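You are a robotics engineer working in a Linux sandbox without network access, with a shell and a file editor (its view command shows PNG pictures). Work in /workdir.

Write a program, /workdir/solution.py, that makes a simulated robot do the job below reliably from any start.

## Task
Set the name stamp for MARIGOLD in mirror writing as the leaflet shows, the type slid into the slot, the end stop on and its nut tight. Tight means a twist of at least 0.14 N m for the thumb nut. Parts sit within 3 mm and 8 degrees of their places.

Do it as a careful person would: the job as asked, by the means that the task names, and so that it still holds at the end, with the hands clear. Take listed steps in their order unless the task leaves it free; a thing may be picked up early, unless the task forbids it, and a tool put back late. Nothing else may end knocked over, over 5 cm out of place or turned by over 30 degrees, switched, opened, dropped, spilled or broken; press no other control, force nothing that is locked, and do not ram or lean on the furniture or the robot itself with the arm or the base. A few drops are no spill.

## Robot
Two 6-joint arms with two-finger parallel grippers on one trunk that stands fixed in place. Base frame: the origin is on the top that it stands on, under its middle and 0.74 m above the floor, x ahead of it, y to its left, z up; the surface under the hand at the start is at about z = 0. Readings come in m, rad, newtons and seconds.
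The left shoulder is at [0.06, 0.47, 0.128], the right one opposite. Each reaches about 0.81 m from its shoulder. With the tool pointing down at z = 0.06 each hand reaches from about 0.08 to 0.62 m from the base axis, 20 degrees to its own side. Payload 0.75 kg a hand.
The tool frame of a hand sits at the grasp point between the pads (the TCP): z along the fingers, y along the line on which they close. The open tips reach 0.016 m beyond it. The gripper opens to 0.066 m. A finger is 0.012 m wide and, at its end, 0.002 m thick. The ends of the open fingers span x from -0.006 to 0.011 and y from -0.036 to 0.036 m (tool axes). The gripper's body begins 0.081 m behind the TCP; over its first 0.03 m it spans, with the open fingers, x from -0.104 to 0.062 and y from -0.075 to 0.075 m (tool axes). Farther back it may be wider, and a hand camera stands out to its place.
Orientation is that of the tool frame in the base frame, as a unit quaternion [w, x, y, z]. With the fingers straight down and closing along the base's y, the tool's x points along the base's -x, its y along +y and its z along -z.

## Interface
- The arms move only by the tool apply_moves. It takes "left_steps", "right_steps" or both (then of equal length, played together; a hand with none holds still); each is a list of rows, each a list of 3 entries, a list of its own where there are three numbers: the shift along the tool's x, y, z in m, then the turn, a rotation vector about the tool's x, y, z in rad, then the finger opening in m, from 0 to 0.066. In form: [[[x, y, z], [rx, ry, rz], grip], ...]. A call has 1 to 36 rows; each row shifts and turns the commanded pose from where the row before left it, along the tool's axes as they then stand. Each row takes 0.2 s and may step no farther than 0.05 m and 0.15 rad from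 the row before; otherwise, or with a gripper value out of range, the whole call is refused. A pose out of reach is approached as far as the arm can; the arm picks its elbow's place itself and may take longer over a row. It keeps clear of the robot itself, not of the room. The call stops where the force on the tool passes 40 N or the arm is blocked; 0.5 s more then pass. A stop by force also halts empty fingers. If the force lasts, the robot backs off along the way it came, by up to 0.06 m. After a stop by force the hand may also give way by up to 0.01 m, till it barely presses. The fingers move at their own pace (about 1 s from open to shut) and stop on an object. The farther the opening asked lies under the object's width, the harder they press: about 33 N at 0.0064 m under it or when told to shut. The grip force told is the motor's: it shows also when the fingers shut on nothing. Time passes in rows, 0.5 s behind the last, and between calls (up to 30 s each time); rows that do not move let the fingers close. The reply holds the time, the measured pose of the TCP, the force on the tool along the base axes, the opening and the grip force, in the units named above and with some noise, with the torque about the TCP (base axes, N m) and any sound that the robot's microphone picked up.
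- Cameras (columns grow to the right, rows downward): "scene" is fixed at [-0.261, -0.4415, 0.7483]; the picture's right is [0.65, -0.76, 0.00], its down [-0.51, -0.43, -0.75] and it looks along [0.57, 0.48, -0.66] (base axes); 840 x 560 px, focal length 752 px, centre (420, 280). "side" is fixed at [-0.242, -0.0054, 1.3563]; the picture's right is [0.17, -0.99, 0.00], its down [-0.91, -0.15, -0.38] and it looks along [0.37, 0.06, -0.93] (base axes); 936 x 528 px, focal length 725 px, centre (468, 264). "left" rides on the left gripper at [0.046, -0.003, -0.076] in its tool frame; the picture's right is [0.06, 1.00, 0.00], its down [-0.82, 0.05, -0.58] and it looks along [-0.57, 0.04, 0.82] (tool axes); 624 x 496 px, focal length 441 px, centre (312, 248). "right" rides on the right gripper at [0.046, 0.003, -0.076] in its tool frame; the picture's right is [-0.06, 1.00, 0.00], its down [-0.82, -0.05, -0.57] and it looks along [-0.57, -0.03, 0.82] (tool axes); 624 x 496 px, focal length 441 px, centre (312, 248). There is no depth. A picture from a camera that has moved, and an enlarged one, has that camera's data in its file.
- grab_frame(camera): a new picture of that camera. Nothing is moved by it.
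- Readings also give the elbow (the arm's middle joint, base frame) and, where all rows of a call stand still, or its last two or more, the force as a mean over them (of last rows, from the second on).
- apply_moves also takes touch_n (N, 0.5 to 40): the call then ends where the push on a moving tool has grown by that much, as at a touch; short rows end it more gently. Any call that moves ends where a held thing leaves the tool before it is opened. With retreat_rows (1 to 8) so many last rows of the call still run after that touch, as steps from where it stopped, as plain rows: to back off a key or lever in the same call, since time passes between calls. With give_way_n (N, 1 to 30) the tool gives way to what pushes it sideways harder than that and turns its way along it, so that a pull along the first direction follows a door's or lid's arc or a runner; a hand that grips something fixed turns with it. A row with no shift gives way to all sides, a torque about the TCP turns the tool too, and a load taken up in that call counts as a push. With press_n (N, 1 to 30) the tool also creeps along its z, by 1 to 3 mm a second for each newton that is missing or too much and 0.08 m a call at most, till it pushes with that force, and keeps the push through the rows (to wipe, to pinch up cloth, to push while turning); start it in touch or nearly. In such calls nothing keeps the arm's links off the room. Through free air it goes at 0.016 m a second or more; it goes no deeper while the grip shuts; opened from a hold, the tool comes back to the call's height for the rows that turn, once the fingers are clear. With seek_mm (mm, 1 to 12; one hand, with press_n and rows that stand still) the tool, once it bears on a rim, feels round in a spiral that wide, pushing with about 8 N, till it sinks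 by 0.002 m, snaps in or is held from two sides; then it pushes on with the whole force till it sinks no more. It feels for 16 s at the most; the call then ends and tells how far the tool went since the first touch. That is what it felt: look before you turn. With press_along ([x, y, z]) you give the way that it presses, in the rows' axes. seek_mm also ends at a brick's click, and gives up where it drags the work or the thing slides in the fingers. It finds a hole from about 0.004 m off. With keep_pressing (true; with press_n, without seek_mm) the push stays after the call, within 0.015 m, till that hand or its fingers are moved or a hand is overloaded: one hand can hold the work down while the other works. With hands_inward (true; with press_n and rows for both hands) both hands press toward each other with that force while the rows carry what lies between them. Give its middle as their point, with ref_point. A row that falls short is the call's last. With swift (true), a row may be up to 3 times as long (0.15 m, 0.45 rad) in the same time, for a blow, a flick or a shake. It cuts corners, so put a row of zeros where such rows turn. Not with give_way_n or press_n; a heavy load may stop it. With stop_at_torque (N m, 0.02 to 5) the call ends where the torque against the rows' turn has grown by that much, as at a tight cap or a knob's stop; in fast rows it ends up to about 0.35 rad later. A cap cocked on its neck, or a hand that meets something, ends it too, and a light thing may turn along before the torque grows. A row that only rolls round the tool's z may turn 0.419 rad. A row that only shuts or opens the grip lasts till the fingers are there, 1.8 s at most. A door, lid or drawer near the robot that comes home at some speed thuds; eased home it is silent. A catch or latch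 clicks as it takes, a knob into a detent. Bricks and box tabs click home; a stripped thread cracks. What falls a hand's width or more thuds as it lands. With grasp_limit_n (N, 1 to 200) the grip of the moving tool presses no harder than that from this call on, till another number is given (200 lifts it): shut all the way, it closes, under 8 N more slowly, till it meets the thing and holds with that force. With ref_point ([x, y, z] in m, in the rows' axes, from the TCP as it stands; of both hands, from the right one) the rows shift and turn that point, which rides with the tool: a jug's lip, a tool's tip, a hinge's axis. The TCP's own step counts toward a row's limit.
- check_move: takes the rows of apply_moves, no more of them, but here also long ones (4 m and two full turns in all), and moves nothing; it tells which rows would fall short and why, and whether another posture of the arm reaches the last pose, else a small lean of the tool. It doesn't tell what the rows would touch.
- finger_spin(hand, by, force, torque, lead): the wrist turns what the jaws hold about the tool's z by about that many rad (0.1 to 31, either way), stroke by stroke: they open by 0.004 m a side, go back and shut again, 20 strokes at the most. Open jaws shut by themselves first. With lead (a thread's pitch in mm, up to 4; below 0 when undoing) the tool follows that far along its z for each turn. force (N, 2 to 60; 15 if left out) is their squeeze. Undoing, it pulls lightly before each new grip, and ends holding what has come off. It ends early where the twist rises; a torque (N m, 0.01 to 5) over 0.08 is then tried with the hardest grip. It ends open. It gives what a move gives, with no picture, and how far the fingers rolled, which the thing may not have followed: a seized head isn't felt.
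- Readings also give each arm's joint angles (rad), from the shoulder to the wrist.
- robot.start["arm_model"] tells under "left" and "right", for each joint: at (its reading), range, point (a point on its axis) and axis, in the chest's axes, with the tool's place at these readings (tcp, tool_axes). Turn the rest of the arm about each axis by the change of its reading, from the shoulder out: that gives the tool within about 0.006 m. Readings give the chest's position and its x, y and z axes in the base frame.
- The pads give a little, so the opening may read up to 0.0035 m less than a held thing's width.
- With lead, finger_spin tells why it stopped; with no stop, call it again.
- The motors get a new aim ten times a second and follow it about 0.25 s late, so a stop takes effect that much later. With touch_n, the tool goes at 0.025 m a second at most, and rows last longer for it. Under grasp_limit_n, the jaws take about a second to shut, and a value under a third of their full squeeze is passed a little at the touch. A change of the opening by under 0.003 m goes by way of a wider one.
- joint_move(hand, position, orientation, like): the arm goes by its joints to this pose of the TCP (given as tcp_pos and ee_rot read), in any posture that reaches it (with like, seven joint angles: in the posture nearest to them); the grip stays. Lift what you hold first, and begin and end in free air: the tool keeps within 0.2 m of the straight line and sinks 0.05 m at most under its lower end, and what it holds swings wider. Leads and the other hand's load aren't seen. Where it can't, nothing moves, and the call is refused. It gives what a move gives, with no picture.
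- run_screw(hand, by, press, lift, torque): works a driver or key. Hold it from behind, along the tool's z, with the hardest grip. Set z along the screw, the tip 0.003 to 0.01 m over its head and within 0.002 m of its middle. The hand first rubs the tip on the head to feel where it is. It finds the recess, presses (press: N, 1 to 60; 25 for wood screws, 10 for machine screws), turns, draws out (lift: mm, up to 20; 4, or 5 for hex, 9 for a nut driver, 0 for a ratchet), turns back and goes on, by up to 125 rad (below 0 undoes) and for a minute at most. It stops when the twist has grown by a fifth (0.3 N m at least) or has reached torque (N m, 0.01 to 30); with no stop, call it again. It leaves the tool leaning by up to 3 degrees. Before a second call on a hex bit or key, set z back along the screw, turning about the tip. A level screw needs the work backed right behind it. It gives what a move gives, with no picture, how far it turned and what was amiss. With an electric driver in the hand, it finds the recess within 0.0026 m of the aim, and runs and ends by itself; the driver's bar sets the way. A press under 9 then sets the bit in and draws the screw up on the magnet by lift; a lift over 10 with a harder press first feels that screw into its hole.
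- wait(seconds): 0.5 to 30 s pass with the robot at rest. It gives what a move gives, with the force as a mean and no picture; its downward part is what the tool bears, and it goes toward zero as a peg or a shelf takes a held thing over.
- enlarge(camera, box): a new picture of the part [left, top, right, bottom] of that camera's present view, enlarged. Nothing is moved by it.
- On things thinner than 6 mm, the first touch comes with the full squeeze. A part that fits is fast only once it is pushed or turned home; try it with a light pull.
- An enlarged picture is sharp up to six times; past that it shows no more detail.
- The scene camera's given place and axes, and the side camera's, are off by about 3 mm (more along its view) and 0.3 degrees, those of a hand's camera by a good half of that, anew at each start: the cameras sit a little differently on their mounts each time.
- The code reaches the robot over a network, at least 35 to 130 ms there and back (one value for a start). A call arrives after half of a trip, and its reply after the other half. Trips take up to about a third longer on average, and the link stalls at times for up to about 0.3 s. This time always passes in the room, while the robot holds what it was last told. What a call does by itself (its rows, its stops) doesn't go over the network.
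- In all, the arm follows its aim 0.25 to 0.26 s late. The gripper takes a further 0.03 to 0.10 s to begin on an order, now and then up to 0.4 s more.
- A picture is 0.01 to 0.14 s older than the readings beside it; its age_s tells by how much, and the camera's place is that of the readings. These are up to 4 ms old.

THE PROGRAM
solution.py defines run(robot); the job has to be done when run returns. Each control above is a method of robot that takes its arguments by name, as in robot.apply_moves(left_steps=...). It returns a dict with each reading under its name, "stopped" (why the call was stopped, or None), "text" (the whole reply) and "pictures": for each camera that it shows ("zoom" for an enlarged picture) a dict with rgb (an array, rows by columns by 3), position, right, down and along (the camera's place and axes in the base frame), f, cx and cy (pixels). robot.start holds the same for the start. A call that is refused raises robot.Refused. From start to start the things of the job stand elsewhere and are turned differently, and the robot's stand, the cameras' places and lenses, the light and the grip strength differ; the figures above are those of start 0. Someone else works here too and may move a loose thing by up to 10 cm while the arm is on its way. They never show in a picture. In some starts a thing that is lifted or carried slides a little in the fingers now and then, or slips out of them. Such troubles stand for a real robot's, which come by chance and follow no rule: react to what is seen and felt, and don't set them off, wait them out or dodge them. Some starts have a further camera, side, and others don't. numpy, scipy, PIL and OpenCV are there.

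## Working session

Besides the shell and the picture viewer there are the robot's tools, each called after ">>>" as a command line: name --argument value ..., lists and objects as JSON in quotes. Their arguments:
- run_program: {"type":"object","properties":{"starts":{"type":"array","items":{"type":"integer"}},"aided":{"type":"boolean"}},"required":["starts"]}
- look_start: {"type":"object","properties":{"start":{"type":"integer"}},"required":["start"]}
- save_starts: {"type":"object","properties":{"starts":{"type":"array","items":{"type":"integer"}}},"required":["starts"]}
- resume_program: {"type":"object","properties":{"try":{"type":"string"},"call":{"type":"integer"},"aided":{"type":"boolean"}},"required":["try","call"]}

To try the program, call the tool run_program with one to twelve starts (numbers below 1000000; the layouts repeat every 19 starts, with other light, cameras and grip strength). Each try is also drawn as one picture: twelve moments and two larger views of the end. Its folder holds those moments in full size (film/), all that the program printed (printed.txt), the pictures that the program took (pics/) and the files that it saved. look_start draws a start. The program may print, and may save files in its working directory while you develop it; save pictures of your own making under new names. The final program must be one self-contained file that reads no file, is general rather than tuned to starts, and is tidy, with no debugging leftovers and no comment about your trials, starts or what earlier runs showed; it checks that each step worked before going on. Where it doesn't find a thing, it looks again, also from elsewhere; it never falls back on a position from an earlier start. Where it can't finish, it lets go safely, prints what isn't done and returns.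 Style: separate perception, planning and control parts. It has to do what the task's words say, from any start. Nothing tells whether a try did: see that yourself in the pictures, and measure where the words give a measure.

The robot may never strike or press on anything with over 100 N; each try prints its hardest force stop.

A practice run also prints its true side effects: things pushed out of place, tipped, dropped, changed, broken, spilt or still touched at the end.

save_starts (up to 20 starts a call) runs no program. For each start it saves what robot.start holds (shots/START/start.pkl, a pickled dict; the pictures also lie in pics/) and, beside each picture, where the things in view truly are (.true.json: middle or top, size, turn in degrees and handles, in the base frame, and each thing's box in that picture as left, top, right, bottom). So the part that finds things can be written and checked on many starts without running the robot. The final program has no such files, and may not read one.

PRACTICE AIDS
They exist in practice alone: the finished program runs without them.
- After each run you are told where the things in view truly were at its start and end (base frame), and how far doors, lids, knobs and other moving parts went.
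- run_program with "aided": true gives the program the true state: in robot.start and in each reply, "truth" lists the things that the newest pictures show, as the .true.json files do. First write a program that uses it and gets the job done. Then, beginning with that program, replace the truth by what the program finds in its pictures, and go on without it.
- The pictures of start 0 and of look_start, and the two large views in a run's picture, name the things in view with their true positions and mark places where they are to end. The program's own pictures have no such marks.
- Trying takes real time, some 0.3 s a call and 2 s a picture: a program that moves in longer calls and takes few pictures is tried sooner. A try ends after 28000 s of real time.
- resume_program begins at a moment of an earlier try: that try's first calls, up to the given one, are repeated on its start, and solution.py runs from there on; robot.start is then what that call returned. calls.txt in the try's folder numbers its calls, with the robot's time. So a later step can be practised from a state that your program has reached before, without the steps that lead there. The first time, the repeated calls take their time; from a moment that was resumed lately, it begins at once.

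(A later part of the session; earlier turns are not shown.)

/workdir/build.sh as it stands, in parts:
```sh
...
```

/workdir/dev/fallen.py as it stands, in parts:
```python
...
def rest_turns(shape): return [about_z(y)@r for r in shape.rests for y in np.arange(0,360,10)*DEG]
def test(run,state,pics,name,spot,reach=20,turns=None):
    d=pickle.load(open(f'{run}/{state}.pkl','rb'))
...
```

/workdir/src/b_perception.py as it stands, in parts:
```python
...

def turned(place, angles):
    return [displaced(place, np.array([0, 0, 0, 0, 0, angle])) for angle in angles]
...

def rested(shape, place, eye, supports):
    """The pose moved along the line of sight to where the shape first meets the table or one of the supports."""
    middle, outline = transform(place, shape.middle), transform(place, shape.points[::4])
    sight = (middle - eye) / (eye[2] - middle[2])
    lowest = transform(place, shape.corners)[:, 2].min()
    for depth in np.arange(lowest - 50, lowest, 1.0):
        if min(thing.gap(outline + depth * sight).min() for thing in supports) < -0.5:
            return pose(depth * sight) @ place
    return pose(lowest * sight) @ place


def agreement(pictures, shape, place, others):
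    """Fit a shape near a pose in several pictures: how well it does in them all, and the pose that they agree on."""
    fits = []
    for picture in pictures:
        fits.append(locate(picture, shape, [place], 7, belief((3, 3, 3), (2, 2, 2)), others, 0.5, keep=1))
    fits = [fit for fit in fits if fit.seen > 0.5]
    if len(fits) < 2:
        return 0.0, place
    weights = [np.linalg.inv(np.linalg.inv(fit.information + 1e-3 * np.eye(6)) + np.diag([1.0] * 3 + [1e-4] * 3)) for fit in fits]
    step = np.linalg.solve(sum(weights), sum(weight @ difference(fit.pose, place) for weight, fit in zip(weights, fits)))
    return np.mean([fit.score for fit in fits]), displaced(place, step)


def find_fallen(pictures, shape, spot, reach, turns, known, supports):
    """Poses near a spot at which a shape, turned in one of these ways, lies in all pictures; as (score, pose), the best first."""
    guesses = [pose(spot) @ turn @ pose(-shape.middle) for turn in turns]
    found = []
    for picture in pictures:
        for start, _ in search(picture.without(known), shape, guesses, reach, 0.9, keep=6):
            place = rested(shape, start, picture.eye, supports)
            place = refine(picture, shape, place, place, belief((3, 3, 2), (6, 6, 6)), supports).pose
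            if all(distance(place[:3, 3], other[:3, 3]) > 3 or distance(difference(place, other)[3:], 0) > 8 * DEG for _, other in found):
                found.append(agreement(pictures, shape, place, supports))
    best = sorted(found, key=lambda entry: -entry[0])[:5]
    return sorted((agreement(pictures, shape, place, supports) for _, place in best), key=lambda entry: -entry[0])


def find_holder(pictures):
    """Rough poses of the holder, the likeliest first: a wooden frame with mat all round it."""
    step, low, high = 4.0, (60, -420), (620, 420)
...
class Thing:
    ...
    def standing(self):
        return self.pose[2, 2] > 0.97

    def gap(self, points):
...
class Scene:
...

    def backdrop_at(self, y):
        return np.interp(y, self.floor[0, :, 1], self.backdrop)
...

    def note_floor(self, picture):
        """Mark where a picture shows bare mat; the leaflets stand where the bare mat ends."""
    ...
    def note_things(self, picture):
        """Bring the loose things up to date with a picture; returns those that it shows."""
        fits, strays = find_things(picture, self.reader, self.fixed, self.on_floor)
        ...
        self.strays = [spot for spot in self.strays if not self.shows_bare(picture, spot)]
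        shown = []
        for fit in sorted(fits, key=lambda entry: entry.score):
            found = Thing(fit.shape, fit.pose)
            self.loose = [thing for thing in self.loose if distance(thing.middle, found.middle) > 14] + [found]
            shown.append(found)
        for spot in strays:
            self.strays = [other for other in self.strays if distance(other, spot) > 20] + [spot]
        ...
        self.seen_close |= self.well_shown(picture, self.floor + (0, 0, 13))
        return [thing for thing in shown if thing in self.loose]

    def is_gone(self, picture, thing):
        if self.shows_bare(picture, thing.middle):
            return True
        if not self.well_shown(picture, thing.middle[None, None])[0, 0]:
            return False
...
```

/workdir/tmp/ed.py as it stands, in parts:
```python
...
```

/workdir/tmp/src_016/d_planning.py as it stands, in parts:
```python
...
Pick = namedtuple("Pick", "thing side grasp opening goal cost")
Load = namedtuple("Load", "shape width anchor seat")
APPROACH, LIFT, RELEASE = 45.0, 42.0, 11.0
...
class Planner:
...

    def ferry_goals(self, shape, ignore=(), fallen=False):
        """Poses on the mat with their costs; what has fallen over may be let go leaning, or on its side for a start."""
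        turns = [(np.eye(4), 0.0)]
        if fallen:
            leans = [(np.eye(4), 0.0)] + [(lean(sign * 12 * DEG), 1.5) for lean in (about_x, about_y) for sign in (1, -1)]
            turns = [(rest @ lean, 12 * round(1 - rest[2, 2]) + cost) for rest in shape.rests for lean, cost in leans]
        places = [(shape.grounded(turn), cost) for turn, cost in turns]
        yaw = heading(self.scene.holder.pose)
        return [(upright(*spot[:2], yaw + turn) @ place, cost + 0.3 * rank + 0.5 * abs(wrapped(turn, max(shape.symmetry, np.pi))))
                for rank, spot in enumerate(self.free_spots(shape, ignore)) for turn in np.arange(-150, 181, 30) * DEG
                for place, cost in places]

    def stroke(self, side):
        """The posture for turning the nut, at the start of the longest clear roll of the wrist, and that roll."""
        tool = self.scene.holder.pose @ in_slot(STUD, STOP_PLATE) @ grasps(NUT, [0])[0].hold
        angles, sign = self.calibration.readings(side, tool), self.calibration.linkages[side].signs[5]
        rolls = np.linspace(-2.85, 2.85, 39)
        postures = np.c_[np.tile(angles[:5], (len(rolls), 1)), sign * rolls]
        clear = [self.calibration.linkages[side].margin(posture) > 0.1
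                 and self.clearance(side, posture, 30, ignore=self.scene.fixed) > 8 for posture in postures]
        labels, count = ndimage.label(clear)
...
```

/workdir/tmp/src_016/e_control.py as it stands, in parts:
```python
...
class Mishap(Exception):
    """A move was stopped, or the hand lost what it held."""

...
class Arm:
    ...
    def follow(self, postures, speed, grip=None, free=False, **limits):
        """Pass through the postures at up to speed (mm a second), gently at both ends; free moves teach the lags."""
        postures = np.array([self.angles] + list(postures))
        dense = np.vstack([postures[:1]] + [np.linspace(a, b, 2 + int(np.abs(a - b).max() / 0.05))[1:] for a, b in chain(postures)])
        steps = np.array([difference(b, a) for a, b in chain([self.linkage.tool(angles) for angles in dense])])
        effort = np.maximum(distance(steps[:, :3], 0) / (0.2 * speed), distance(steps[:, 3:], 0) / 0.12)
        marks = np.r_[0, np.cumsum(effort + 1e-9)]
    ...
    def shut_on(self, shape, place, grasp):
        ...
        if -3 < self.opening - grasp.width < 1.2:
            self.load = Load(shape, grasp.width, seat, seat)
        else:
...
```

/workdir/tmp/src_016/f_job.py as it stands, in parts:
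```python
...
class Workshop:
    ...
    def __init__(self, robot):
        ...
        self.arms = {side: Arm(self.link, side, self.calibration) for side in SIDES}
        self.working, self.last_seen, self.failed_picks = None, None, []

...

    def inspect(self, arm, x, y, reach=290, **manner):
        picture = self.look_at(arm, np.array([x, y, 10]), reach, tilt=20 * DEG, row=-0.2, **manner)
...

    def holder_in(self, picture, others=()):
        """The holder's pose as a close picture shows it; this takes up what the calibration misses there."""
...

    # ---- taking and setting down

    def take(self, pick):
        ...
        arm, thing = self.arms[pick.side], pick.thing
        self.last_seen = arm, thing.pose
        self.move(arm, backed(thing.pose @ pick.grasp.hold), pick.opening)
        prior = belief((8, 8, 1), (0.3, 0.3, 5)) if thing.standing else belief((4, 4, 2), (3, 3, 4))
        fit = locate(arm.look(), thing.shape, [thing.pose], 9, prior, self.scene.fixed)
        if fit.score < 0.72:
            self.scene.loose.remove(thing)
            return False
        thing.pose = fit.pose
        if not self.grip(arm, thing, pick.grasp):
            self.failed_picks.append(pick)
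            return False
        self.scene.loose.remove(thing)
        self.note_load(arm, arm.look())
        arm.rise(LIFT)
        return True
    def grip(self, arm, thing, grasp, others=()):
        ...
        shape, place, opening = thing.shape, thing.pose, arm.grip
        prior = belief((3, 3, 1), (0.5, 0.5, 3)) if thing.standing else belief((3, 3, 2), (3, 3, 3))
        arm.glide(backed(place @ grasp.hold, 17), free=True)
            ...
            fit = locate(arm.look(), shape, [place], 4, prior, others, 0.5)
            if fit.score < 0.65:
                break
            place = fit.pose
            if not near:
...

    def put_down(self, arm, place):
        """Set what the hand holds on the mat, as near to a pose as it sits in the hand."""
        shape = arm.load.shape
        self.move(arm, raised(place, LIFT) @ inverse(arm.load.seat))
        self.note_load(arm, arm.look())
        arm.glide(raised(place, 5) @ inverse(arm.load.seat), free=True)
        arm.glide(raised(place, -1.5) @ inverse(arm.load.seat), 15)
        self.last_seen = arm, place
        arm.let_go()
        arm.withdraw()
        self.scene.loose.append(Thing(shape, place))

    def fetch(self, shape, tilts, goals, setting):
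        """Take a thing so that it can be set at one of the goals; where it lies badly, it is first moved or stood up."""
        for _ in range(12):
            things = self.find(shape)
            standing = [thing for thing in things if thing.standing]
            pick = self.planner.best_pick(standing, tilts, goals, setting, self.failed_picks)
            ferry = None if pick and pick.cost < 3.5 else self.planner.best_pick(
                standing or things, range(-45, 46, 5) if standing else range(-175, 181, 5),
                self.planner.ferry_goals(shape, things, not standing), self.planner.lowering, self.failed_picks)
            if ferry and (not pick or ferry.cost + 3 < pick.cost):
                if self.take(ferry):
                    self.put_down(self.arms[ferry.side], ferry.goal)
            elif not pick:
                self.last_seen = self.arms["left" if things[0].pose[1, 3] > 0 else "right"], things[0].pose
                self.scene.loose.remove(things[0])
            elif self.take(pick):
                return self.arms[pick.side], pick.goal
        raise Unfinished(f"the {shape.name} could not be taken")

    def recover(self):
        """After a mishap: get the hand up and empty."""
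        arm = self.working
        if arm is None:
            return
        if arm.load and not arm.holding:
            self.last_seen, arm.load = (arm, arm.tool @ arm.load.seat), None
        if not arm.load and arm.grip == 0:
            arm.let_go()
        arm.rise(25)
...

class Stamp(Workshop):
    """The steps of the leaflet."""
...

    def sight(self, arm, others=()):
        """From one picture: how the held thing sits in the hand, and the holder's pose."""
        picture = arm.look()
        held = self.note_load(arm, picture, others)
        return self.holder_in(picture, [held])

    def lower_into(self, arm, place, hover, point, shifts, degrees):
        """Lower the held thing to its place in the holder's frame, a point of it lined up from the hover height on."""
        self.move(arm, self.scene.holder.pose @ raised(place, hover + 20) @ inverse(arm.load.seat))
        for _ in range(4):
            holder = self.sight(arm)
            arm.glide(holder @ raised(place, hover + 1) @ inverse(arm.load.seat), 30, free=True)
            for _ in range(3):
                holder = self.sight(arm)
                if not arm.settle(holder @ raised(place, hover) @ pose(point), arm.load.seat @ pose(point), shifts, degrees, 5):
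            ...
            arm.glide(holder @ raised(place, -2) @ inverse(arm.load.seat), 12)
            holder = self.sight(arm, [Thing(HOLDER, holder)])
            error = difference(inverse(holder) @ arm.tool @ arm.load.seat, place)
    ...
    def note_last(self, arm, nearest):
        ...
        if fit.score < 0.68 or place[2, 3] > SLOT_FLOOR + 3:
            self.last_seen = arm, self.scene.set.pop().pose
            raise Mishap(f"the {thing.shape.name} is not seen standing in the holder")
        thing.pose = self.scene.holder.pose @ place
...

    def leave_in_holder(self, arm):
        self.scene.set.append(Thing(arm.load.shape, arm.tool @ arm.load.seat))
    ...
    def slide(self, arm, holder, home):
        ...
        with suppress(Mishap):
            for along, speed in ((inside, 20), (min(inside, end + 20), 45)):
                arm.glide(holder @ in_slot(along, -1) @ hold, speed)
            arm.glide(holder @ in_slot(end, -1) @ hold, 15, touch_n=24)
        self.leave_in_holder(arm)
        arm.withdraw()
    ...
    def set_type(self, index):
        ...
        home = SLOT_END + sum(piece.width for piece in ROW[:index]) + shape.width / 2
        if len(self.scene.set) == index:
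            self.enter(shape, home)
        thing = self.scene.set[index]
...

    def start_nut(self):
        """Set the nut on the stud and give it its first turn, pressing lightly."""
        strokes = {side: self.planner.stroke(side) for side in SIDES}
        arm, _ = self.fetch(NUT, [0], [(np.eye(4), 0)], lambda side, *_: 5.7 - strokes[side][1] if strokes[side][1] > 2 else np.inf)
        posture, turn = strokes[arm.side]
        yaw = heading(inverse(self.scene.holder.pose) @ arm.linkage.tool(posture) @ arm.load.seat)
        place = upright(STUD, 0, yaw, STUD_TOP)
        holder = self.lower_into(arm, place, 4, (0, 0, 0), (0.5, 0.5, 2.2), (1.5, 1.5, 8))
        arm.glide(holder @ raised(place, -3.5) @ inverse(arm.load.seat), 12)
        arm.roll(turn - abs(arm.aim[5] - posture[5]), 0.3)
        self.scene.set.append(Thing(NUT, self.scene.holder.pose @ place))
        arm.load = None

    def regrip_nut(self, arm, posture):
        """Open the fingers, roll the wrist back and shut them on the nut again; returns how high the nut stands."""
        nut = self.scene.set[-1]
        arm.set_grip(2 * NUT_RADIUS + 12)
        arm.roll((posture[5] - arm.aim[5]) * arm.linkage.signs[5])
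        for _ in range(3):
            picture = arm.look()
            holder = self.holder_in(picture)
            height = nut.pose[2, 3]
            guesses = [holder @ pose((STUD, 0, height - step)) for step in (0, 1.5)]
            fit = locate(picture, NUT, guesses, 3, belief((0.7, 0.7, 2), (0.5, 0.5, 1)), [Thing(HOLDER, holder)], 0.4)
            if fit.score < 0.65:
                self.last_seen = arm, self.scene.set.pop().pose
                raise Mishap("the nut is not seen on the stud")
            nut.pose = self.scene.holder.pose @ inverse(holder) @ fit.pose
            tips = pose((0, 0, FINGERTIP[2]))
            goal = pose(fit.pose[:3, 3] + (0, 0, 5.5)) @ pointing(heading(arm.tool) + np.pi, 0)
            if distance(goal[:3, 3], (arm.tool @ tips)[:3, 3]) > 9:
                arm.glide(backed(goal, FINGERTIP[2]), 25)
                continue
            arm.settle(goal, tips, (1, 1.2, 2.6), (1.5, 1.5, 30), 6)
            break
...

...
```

View /workdir/tmp/m.png

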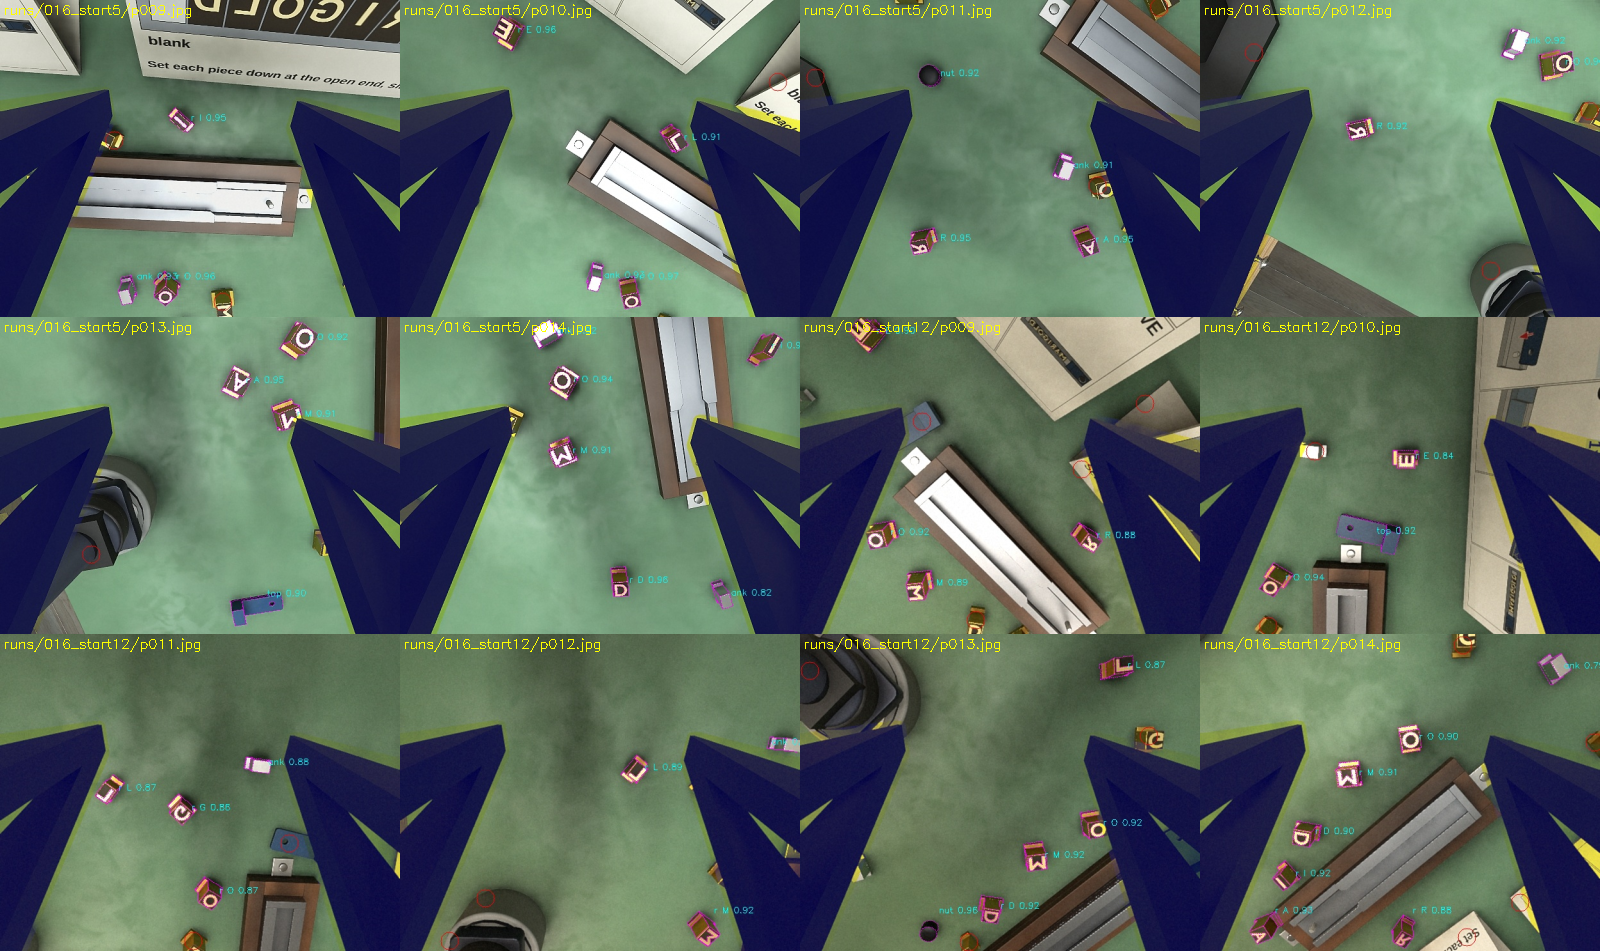

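```bash
cd /workdir && cat > tmp/e2.py <<'EOF'
import sys; sys.path.insert(0,'/workdir/tmp')
from ed import *
between(B,'def rested(','def find_holder(','''def rested(shape, place, eye, supports):
    """The pose moved along the line of sight to where the shape first meets the table or one of the supports."""
    middle, outline = transform(place, shape.middle), transform(place, shape.points[::3])
    sight = (middle - eye) / (eye[2] - middle[2])
    lowest = transform(place, shape.corners)[:, 2].min()
    for depth in np.arange(lowest - 50, lowest, 1.0):
        if min(thing.gap(outline + depth * sight).min() for thing in supports) < -1.5:
            return pose((depth - 2) * sight) @ place
    return pose(lowest * sight) @ place


def agreement(pictures, shape, place, supports, lean):
    """Fit a resting shape near a pose in several pictures: how well it does in them all, and the pose they agree on."""
    prior = belief((3, 3, 1), (lean, lean, 3))
    fits = [locate(picture, shape, [place], 5, prior, supports, 0.5, keep=1) for picture in pictures]
    fits = [fit for fit in fits if fit.seen > 0.5]
    if len(fits) < 2:
        return 0.0, place
    steps = np.array([difference(fit.pose, place) for fit in fits])
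    place = displaced(place, steps.mean(0))
    spread = steps.std(0)
    merit = np.mean([fit.score for fit in fits]) - 0.03 * max(0, np.linalg.norm(spread[:3]) - 2) - 0.01 * np.linalg.norm(spread[3:]) / DEG
    return merit, rested(shape, place, transform(place, shape.middle) + (0, 0, 300), supports)


def find_fallen(pictures, shape, spot, reach, known, supports, leaning):
    """Poses near a spot in which a shape lies flat, or else leans, in all the pictures; as (merit, pose), the best first."""
    if leaning:
        turns = [pose(turn=turn) for turn in Rotation.random(5000, random_state=1).as_rotvec()]
    else:
        turns = [about_z(yaw) @ rest for rest in shape.rests for yaw in np.arange(0, 360, 10) * DEG]
    guesses = [pose(spot) @ turn @ pose(-shape.middle) for turn in turns]
    lean, found = 5 if leaning else 0.4, []
    for picture in pictures:
        for start, guess in search(picture.without(known), shape, guesses, reach, 0.9, keep=10 if leaning else 6):
            place = rested(shape, displaced(guess, np.r_[difference(start, guess)[:3], 0, 0, 0]), picture.eye, supports)
            place = locate(picture, shape, [place], 3, belief((3, 3, 1), (2 * lean, 2 * lean, 8)), supports, keep=1).pose
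            if all(distance(place[:3, 3], other[:3, 3]) > 3 or distance(difference(place, other)[3:], 0) > 8 * DEG for _, other in found):
                found.append(agreement(pictures, shape, place, supports, lean))
    best = sorted(found, key=lambda entry: -entry[0])[:6]
    return sorted((agreement(pictures, shape, place, supports, lean) for _, place in best), key=lambda entry: -entry[0])


''')
sub(B,'''        return self.pose[2, 2] > 0.97
''','''        """Whether it stands upright on the mat."""
        return self.pose[2, 2] > 0.97 and self.pose[2, 3] < 6
''')
sub(B,'''    def backdrop_at(self, y):''','''    def all_of(self, shape):
        return [thing for thing in self.loose if thing.shape is shape]

    def backdrop_at(self, y):''')
sub(B,'''    def note_floor(self, picture):''','''    def in_work_area(self, points):
        x, y = points[..., 0], points[..., 1]
        near = (x > 0) & (x < np.clip(self.backdrop_at(y), 450, 505)) & (np.abs(y - self.holder.pose[1, 3]) < 400)
        return near & self.on_floor(points, 10)

    def mark(self, spot, radius, seen):
        self.seen_close[distance(self.floor[..., :2], spot[:2]) < radius] = seen

    def least_seen(self, sign, least):
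        """The middle of the widest patch on one side that no close picture has shown, unless it is under the least share."""
        unseen = self.in_work_area(self.floor) & ~self.seen_close
        share = ndimage.uniform_filter(unseen.astype(float), 25) * (unseen & (sign * self.floor[..., 1] >= 0))
        return self.floor.reshape(-1, 3)[share.argmax()] if share.max() > least else None

    def suspects(self, spot, radius):
        """Places, with how far round them, where something may lie that isn't known; the nearest to a spot first."""
        places = [(stray, 22) for stray in self.strays if self.in_work_area(stray)]
        places += [(transform(self.holder.pose, (along, 0, 30)), 48) for along in (-110, -55, 0, 55, 110)]
        places = [place for place in places if distance(place[0][:2], spot[:2]) < radius + place[1]]
        return sorted(places, key=lambda place: distance(place[0][:2], spot[:2]) + 4 * place[1])

    def note_floor(self, picture):''')
sub(B,'''    def is_gone(self, picture, thing):
        if self.shows_bare(picture, thing.middle):
            return True
        if not self.well_shown''','''    def note_fallen(self, pictures, shape, spot, reach, leaning):
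        """Look in pictures of one spot for a shape that may lie any way up; true where it is there."""
        letters = [thing for thing in self.loose if thing.shape in TYPE.values() and thing.shape is not shape]
        for merit, place in find_fallen(pictures, shape, spot, reach, self.fixed + letters, self.fixed, leaning):
            found = Thing(shape, place)
            rivals = [thing for thing in self.loose if max(overlap(found, [thing]), overlap(thing, [found])) > 2.5]
            if merit < 0.72 or overlap(found, self.fixed) > 3:
                continue
            if all(agreement(pictures, thing.shape, thing.pose, self.fixed, 0.4)[0] < merit + 0.02 for thing in rivals):
                self.loose = [thing for thing in self.loose if thing not in rivals] + [found]
                return True
            if any(thing.shape is shape for thing in rivals):
                return True
        return False

    def is_gone(self, picture, thing):
        if self.shows_bare(picture, thing.middle):
            return True
        if not thing.standing or not self.well_shown''')
sub(B,'''            found = Thing(fit.shape, fit.pose)
            self.loose = [thing for thing in self.loose if distance(thing.middle, found.middle) > 14] + [found]
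            shown.append(found)
''','''            found = Thing(fit.shape, fit.pose)
            if all(thing.standing or distance(thing.middle, found.middle) > 14 for thing in self.loose):
                self.loose = [thing for thing in self.loose if distance(thing.middle, found.middle) > 14] + [found]
''')
sub(B,"        shown = []\n","")
sub(B,"        return [thing for thing in shown if thing in self.loose]\n","")
sub(B,"with a picture; returns those that it shows.","with a picture.")

# planning
sub(D,'"shape width anchor seat"','"shape width seat"')
between(D,'    def ferry_goals(','    def stroke(','''    def ferry_goals(self, shape, ignore=(), fallen=False):
        """Poses on the mat with their costs; what has fallen over may be let go leaning, or on its side for a start."""
        turns = [(np.eye(4), 0.0)]
        if fallen:
            leans = [(np.eye(4), 0.0)] + [(lean(sign * 12 * DEG), 1.5) for lean in (about_x, about_y) for sign in (1, -1)]
            turns = [(rest @ lean, 12 * round(1 - rest[2, 2]) + cost) for rest in shape.rests for lean, cost in leans]
        places = [(shape.grounded(turn), cost) for turn, cost in turns]
        yaw = heading(self.scene.holder.pose)
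        goals = [(upright(*spot[:2], yaw + turn) @ place, cost + 0.3 * rank) for rank, spot in enumerate(self.free_spots(shape, ignore))
                 for turn in np.arange(-150, 181, 30) * DEG for place, cost in places]
        return [(place, cost + self.misfit(shape, place)) for place, cost in goals]

    def misfit(self, shape, place):
        """How badly a thing on the mat is turned: standing, it should face along the slot; lying, point at a shoulder."""
        if abs(place[2, 2]) > 0.7:
            return 0.5 * abs(wrapped(heading(place) - heading(self.scene.holder.pose), max(shape.symmetry, np.pi)))
        ways = [linkage.shoulder - place[:3, 3] for linkage in self.calibration.linkages.values()]
        return 4 * min(abs(wrapped(np.arctan2(way[1], way[0]) - np.arctan2(place[1, 2], place[0, 2]))) for way in ways)

''')

# control
sub(E,"Load(shape, grasp.width, seat, seat)","Load(shape, grasp.width, seat)")
sub(E,'''        postures = np.array([self.angles] + list(postures))
''','''        postures = np.array([self.angles] + list(postures))
        if self.linkage.margin(postures[-1]) < min(0, self.linkage.margin(postures[0])) - 0.06:
            raise Mishap("the pose is out of reach")
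''')
sub(E,'"""A move was stopped, or the hand lost what it held."""','"""A move was stopped or can\'t be made, or the hand lost what it held."""')

# job
sub(F,"self.working, self.last_seen, self.failed_picks = None, None, []","self.working, self.lost, self.failed_picks = None, None, []")
between(F,'    def inspect(','    def holder_in(','''    def inspect(self, arm, target, reach=290, tilt=20 * DEG, row=-0.2, yaw=None):
        picture = self.look_at(arm, target, reach, tilt=tilt, row=row, yaw=yaw)
        if picture:
            self.note_holder(arm, picture, 6)
            self.scene.note_floor(picture)
            self.scene.note_things(picture)
        return picture

    def survey(self, arm, least, yaw=None):
        """Look over what isn't known of an arm's half of the mat."""
        while (spot := self.scene.least_seen(np.sign(arm.linkage.shoulder[1]), least)) is not None:
            self.scene.mark(spot, 20 if self.inspect(arm, spot + (0, 0, 10), yaw=yaw) else 50, True)

    def prepare(self):
        for arm in self.arms.values():
            arm.swing(self.rest_posture(arm.side))
        pictures = [Picture(self.link.frame(name)) for name in self.fixed_cameras]
        for picture in pictures:
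            self.scene.note_floor(picture)
        self.calibration.start_from(find_holder(pictures)[0])
        self.scene.move_holder(self.calibration.holder)
        for arm in self.arms.values():
            self.calibrate(arm)
            self.survey(arm, 0.08)

    def look_round(self, spot):
        """Close, slanting pictures of a spot from three sides."""
        arm = self.arms["left" if spot[1] > 0 else "right"]
        pictures = [self.inspect(arm, spot, 185, -10 * DEG, -0.3, yaw * DEG) for yaw in (0, 120, 240)]
        return [picture for picture in pictures if picture]

    def look_for(self, shape, spot, radius, yaw=None):
        """Look anew round a spot for a thing that has gone from its place; it may have fallen over, or onto the holder."""
        known = [thing.middle for thing in self.scene.all_of(shape)]
        self.scene.mark(spot, radius, False)
        for arm in sorted(self.arms.values(), key=lambda arm: arm is not self.working):
            self.survey(arm, 0.02, yaw)
        new = [thing for thing in self.scene.all_of(shape) if all(distance(thing.middle, middle) > 12 for middle in known)]
        looks = []
        for place, reach in [(thing.middle, 22) for thing in new] + self.scene.suspects(spot, radius):
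            looks.append((self.look_round(place), shape, place, reach))
            if self.scene.note_fallen(*looks[-1], leaning=False):
                return
        any(self.scene.note_fallen(*look, leaning=True) for look in looks[:5])

    def find(self, shape):
        """The loose things of a shape. What was lost is looked for first, and what is still missing then all over."""
        if self.lost:
            self.look_for(self.lost.shape, self.lost.middle, 130)
            self.lost = None
        for yaw in (None, 180 * DEG):
            if not self.scene.all_of(shape):
                self.look_for(shape, self.scene.holder.middle, 700, yaw)
        if not self.scene.all_of(shape):
            raise Unfinished(f"the {shape.name} was not found")
        return self.scene.all_of(shape)

    def lose(self, thing):
        self.scene.loose.remove(thing)
        self.lost = thing

''')
between(F,'    def note_load(','    # ---- taking and setting down','''    def note_load(self, arm, picture, others=(), lifted=True):
        """Measure how the held thing sits in the hand."""
        fit = find_held(picture, arm.load.shape, arm.tool, arm.load.seat, lifted, others)
        if fit.score < 0.55:
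            raise Mishap(f"the {arm.load.shape.name} is not seen in the hand")
        arm.load = arm.load._replace(seat=inverse(arm.tool) @ fit.pose)
        return Thing(fit.shape, fit.pose, 1)

''')
sub(B,'''def turned(place, angles):''','''def find_held(picture, shape, tool, seat, lifted, others):
    """Fit a held thing. Before it is lifted its height is known; after that it stays, unless it has clearly sunk or swung."""
    before, level = tool @ seat, about_z(heading(tool @ about_z(np.pi / 2)) - np.pi / 2)

    def fitted(shift, spread):
        return refine(picture, shape, pose(level[:3, :3] @ shift) @ before, before, belief(spread, (1.5, 0.25, 1.5), level), others)

    if lifted:
        options = [(fitted((0, 0, 0), (0.2, 1, 0.2)), 0)] + [(fitted((0, 0, -z), (0.2, 1, 3)), 0.05) for z in (0, 2, 4, 6, 8)]
    else:
        options = [(fitted((x, 0, 0), (1.5, 1, 0.5)), 0) for x in (-2, 0, 2)]
    pivot = tool @ pose((3, 0, 10))
    for limit, step in ((12, 3), (120, 6)):
        guesses = [pivot @ about_y(pitch * DEG) @ inverse(pivot) @ before for pitch in sorted(range(-limit, limit + 1, step), key=abs)]
        fit = locate(picture, shape, guesses, 7, belief((3, 1.5, 3), (1.5, 3, 1.5), tool), others, 0.4, keep=4)
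        options.append((fit, 0.1 + min(0.18, 0.009 * distance(difference(fit.pose, before)[3:], 0) / DEG)))
    return max(options, key=lambda option: (option[0].score - option[1]) * min(1, 3 * option[0].seen) ** 0.3)[0]


def turned(place, angles):''')
sub(F,'''        self.last_seen = arm, thing.pose
        self.move(arm, backed(thing.pose''','''        self.move(arm, backed(thing.pose''')
sub(F,'''        if fit.score < 0.72:
            self.scene.loose.remove(thing)
            return False''','''        if fit.score < (0.72 if thing.standing else 0.62):
            self.lose(thing)
            return False''')
sub(F,'''            self.failed_picks.append(pick)
            return False
        self.scene.loose.remove(thing)
        self.note_load(arm, arm.look())''','''            self.failed_picks.append(pick)
            self.lose(thing)
            return False
        self.scene.loose.remove(thing)
        self.note_load(arm, arm.look(), lifted=False)''')
sub(F,"belief((4, 4, 2), (3, 3, 4))","belief((4, 4, 1), (2, 2, 4))")
sub(F,"belief((3, 3, 2), (3, 3, 3))","belief((3, 3, 1), (2, 2, 3))")
sub(F,"        if fit.score < 0.65:\n                break\n            place = fit.pose","        if fit.score < 0.6:\n                break\n            place = fit.pose")
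between(F,'    def put_down(','class Stamp(','''    def put_down(self, arm, place):
        """Set what the hand holds on the mat, as near to a pose as it sits in the hand."""
        self.move(arm, raised(place, LIFT) @ inverse(arm.load.seat))
        with suppress(Mishap):
            self.note_load(arm, arm.look())
        arm.glide(raised(place, 5) @ inverse(arm.load.seat), free=True)
        arm.glide(raised(place, -1.5) @ inverse(arm.load.seat), 15)
        self.lost = Thing(arm.load.shape, place)
        arm.let_go()
        arm.withdraw()

    def fetch(self, shape, tilts, goals, setting):
        """Take a thing so that it can be set at one of the goals; where it lies badly, it is first moved or stood up."""
        for _ in range(12):
            things = self.find(shape)
            fallen = [thing for thing in things if not thing.standing]
            pick = None if fallen else self.planner.best_pick(things, tilts, goals, setting, self.failed_picks)
            ferry = None if pick and pick.cost < 3.5 else self.planner.best_pick(
                fallen or things, range(-175, 181, 5) if fallen else range(-45, 46, 5),
                self.planner.ferry_goals(shape, fallen or things, bool(fallen)), self.planner.lowering, self.failed_picks)
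            if ferry and (not pick or ferry.cost + 3 < pick.cost):
                if self.take(ferry):
                    self.put_down(self.arms[ferry.side], ferry.goal)
                    if not fallen:
                        self.scene.loose.append(self.lost)
                        self.lost = None
            elif not pick:
                self.lose((fallen or things)[0])
            elif self.take(pick):
                return self.arms[pick.side], pick.goal
        raise Unfinished(f"the {shape.name} could not be taken")

    def recover(self):
        """After a mishap: get the hand up and empty."""
        arm = self.working
        if arm is None:
            return
        if arm.load and not arm.holding:
            self.lost, arm.load = Thing(arm.load.shape, arm.tool @ arm.load.seat), None
        if not arm.load and arm.grip == 0:
            arm.let_go()
        arm.rise(25)
        if arm.load:
            with suppress(Mishap):
                self.note_load(arm, arm.look())
            shape, grasp = arm.load.shape, Grasp(inverse(arm.load.seat), arm.load.width, False, 0)
            as_held = shape.grounded(pose(turn=difference(arm.tool @ arm.load.seat, np.eye(4))[3:]))
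            goals = self.planner.ferry_goals(shape, fallen=True) + [(pose(spot) @ as_held, 30) for spot in self.planner.free_spots(shape)]
            self.put_down(arm, min(goals, key=lambda goal: goal[1] + self.planner.lowering(arm.side, grasp, goal[0]))[0])


''')
sub(F,'''        held = self.note_load(arm, picture, others)
''','''        held = self.note_load(arm, picture, others)
        if held.pose[2, 2] < np.cos(9 * DEG):
            raise Mishap(f"the {held.shape.name} has swung in the hand")
''')
sub(F,"self.last_seen = arm, self.scene.set.pop().pose\n            raise Mishap(f\"the {thing","self.lost = self.scene.set.pop()\n            raise Mishap(f\"the {thing")
sub(F,'''    def leave_in_holder(self, arm):''','''    def turns_up_set(self, shape, first, last):
        """Whether a thing that was lost from sight stands in the slot between two places; then it counts as set."""
        for thing in self.find(shape):
            place = inverse(self.scene.holder.pose) @ thing.pose
            if place[2, 2] > 0.98 and first < place[0, 3] < last and abs(place[1, 3]) < 3 and place[2, 3] < STUD_TOP + 3:
                self.scene.loose.remove(thing)
                self.scene.set.append(thing)
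                return True
        return False

    def leave_in_holder(self, arm):''')
sub(F,'''            for along, speed in ((inside, 20), (min(inside, end + 20), 45)):
                arm.glide(holder @ in_slot(along, -1) @ hold, speed)
            arm.glide(holder @ in_slot(end, -1) @ hold, 15, touch_n=24)
''','''            for along, speed, push in ((inside, 16, 30), (min(inside, end + 20), 24, 24), (end, 15, 24)):
                arm.glide(holder @ in_slot(along, -1) @ hold, speed, touch_n=push)
''')
sub(F,'''        if len(self.scene.set) == index:
            self.enter''','''        if len(self.scene.set) == index and not self.turns_up_set(shape, SLOT_END, LIPS_START + shape.width / 2 + 2):
            self.enter''')
between(F,'    def start_nut(','    def twist_home(','''    def start_nut(self):
        """Set the nut on the stud and give it its first turn, pressing lightly."""
        strokes = {side: self.planner.stroke(side) for side in SIDES}
        arm, _ = self.fetch(NUT, [0], [(np.eye(4), 0)], lambda side, *_: 5.7 - strokes[side][1] if strokes[side][1] > 2 else np.inf)
        posture, turn = strokes[arm.side]
        yaw = heading(inverse(self.scene.holder.pose) @ arm.linkage.tool(posture) @ arm.load.seat)
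        place = upright(STUD, 0, yaw, STUD_TOP)
        holder = self.lower_into(arm, place, 4, (0, 0, 0), (0.5, 0.5, 2.2), (1.5, 1.5, 8), 3.5)
        arm.glide(holder @ raised(place, -3.5) @ inverse(arm.load.seat), 12)
        self.scene.set.append(Thing(NUT, self.scene.holder.pose @ place))
        arm.load = None
        arm.roll(turn - abs(arm.aim[5] - posture[5]), 0.3)

    def regrip_nut(self, arm, posture):
        """Get the fingers round the nut at the start of a stroke and shut them; returns how high the nut stands."""
        nut, opening = self.scene.set[-1], 2 * NUT_RADIUS + 12
        if distance(arm.tool[:3, 3], nut.middle) < 24:
            arm.set_grip(opening)
            arm.roll((posture[5] - arm.aim[5]) * arm.linkage.signs[5])
        else:
            self.move(arm, backed(self.calibration.tool(arm.side, posture), 35), opening)
        for _ in range(3):
            picture = arm.look()
            holder = self.holder_in(picture)
            height = nut.pose[2, 3]
            guesses = [holder @ pose((STUD, 0, height - step)) for step in (0, 1.5)]
            fit = locate(picture, NUT, guesses, 3, belief((0.7, 0.7, 2), (0.5, 0.5, 1)), [Thing(HOLDER, holder)], 0.4)
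            if fit.score < 0.6:
                self.lost = self.scene.set.pop()
                raise Mishap("the nut is not seen on the stud")
            nut.pose = self.scene.holder.pose @ inverse(holder) @ fit.pose
            tips = pose((0, 0, FINGERTIP[2]))
            goal = pose(fit.pose[:3, 3] + (0, 0, 5.5)) @ pointing(heading(arm.tool) + np.pi, 0)
            if distance(goal[:3, 3], (arm.tool @ tips)[:3, 3]) > 9:
                arm.glide(backed(goal, FINGERTIP[2]), 25)
                continue
            arm.settle(goal, tips, (1, 1.2, 2.6), (1.5, 1.5, 30), 6)
            break
        arm.set_grip(0)
        if abs(arm.opening - 2 * NUT_RADIUS + 1) > 2.5:
            raise Mishap("the fingers miss the nut")
        return nut.pose[2, 3]

''')
sub(F,'''        if self.scene.set[-1].shape is not NUT:
            self.start_nut()
        arm = self.working
''','''        if self.scene.set[-1].shape is not NUT and not self.turns_up_set(NUT, STUD - 3, STUD + 3):
            self.start_nut()
        arm = max(self.arms.values(), key=lambda arm: self.planner.stroke(arm.side)[1] + 3 * (arm is self.working and arm.grip == 0))
''')
sub(F,"Load(NUT, 2 * NUT_RADIUS, seat, seat)","Load(NUT, 2 * NUT_RADIUS, seat)")
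sub(F,'''    def sight(self, arm, others=()):
        """From one picture: how the held thing sits in the hand, and the holder's pose."""
        picture = arm.look()
        held = self.note_load(arm, picture, others)
        if held.pose[2, 2] < np.cos(9 * DEG):
            raise Mishap(f"the {held.shape.name} has swung in the hand")
        return self.holder_in(picture, [held])

    def lower_into(self, arm, place, hover, point, shifts, degrees):
        """Lower the held thing to its place in the holder's frame, a point of it lined up from the hover height on."""
        self.move(arm, self.scene.holder.pose @ raised(place, hover + 20) @ inverse(arm.load.seat))
        for _ in range(4):
            holder = self.sight(arm)
''','''    def lower_into(self, arm, place, hover, point, shifts, degrees, swing=9):
        """Lower the held thing to its place in the holder's frame, a point of it lined up from the hover height on."""
        gripped = arm.load.seat

        def sight(others=()):
            picture = arm.look()
            held = self.note_load(arm, picture, others)
            if abs(difference(arm.load.seat, gripped)[4]) > swing * DEG:
                raise Mishap(f"the {held.shape.name} has swung in the hand")
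            return self.holder_in(picture, [held])

        self.move(arm, self.scene.holder.pose @ raised(place, hover + 20) @ inverse(arm.load.seat))
        for _ in range(4):
            holder = sight()
''')
sub(F,"                holder = self.sight(arm)\n","                holder = sight()\n")
sub(F,"self.sight(arm, [Thing(HOLDER, holder)])","sight([Thing(HOLDER, holder)])")

# debug
between(Z,'_nl = Workshop.note_load','SAMPLES = []','''_fh = find_held
def find_held(p, shape, tool, seat, lifted, others):
    pickle.dump(dict(shape=shape.name, seat=seat, anchor=seat + lifted, others=[(o.shape.name, o.pose) for o in others]), open(p.tag + '.load', 'wb'))
    f = _fh(p, shape, tool, seat, lifted, others); mark(p, f, (0, 255, 255)); d = difference(inverse(tool) @ f.pose, seat)
    big = np.abs(d[:3]).max() > 1.5 or np.abs(d[3:]).max() > 2 * DEG
    if DBG['verbose'] or f.score < .7 or big: log(f"      load {p.tag} {f.score:.2f} {f.seen:.2f}", d6(d), 'MOVED' * bool(big and lifted))
    return f
Workshop.note_load.__globals__['find_held'] = find_held
_ff = find_fallen
def find_fallen(ps, shape, spot, reach, known, supports, leaning):
    t = time.time(); r = _ff(ps, shape, spot, reach, known, supports, leaning)
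    if ps: pickle.dump(dict(tags=[p.tag for p in ps], cameras=[p.camera for p in ps], shape=shape.name, spot=spot, reach=reach, known=[(o.shape.name, o.pose) for o in known], n=len(supports), truth=DBG['last'].get('truth')), open(ps[0].tag + '.fallen', 'wb'))
    log(f"    fallen? {shape.name} {[p.tag for p in ps]} at {spot} leaning {leaning} {time.time() - t:.0f}s", ' | '.join(f"{m:.2f} {transform(x, shape.middle)} up {x[2, :3]}" for m, x in r[:3]))
    for p in ps:
        if r: mark(p, Fit(shape, r[0][1], r[0][0], 1, 0), (0, 255, 255))
    return r
wrap(Workshop, 'look_for', lambda s, shape, spot, radius, *a: log('  LOOK FOR', shape.name, spot, radius), lambda s, r, shape, *a: log('  now known', [(t.middle, t.pose[2, :3]) for t in s.scene.all_of(shape)]))
''')
sub(Z,"'note_holder', 'note_load', 'is_gone')","'note_holder', 'find_held', 'is_gone', 'agreement', 'find_fallen')")
sub(Z,"np.array(a[:2]), getattr","a[0], getattr")
sub(Z,"f\"open {p.opening:.0f} cost {p.cost:.1f} goal\", p.goal[:2, 3])","f\"open {p.opening:.0f} cost {p.cost:.1f} goal\", p.goal[:2, 3], *([] if p.thing.standing else ['FALLEN', p.thing.pose[2, :3], '->', p.goal[2, :3]]))")
EOF
python3 tmp/e2.py && grep -n "last_seen\|anchor\|self.sight" src/[a-f]_*.py; ./build.sh src/z_debug.py && sed -i 's/res=find_fallen(.*/res=so._ff(ps,shape,np.array(spot,float),reach,fixed+loose,fixed,leaning)/; s/turns=None/leaning=False/' dev/fallen.py && python3 - <<'EOF'
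import sys; sys.path.insert(0,'/workdir/dev')
from fallen import *
for l in (False,True):
    test('runs/016_start4','at_set_type7',(108,109,110),'letter A',(310,-115,10),22,l)
    test('runs/015_start0','at_put_stop',(131,132,133),'end stop',(155,53,10),22,l)
EOF
```

```text
runs/016_start4 letter A 6.4s
   0.85 [ 309.9 -121.1   11.4] up in shape [-0.  -1.  -0.2] low 0.0
   0.82 [ 310.  -121.1   11.4] up in shape [ 0.   1.  -0.2] low 0.0
   0.64 [ 313.6 -121.3   12.4] up in shape [-0. -0. -1.] low 0.0
   0.63 [ 313.8 -121.3   12.3] up in shape [ 0.  0. -1.] low 0.0
   0.55 [ 312.3 -124.3   11.5] up in shape [ 0.  -1.  -0.2] low 0.0
   0.50 [ 311.1 -120.8    8.9] up in shape [-1.  0.  0.] low 0.0
runs/015_start0 end stop 5.3s
   0.86 [157.8  41.2   4.6] up in shape [-0.3  0.  -1. ] low 0.0
   0.68 [156.9  43.3   9.6] up in shape [-0.  0.  1.] low 0.0
   0.60 [158.1  41.1   3.7] up in shape [-0.3 -0.  -1. ] low 0.0
   0.55 [156.1  40.4   9.6] up in shape [ 0. -0.  1.] low 0.0
   0.47 [167.   28.6  13.2] up in shape [-0. -1.  0.] low 0.0
   0.33 [136.2  43.7  13.6] up in shape [-0.  -1.   0.1] low 0.0
runs/016_start4 letter A 14.1s
   0.85 [ 309.9 -121.1   11.4] up in shape [-0.  -1.  -0.2] low 0.0
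   0.70 [ 310.5 -123.1   14.5] up in shape [-0.3  0.1 -1. ] low 0.0
   0.70 [ 312.  -123.3   14.1] up in shape [-0.2 -0.  -1. ] low 0.0
   0.69 [ 312.8 -123.2   14.9] up in shape [ 0.2  0.1 -1. ] low 0.0
   0.68 [ 313.5 -124.    14.3] up in shape [ 0.3  0.  -1. ] low 0.0
   0.62 [ 313.9 -123.4   13.8] up in shape [ 0.2 -0.  -1. ] low 0.0
runs/015_start0 end stop 18.1s
   0.88 [157.9  40.8   5.4] up in shape [-0.2  0.  -1. ] low 0.0
   0.88 [157.8  41.4   5.3] up in shape [-0.3  0.  -1. ] low 0.0
   0.88 [158.3  40.7   5.6] up in shape [-0.2  0.  -1. ] low 0.0
   0.72 [159.6  39.4  22.1] up in shape [ 0.3  0.2 -0.9] low 0.0
   0.71 [158.4  39.6  20. ] up in shape [ 0.3  0.2 -0.9] low 0.0
   0.65 [158.8  38.8  19.3] up in shape [ 0.3  0.2 -0.9] low 0.0
```

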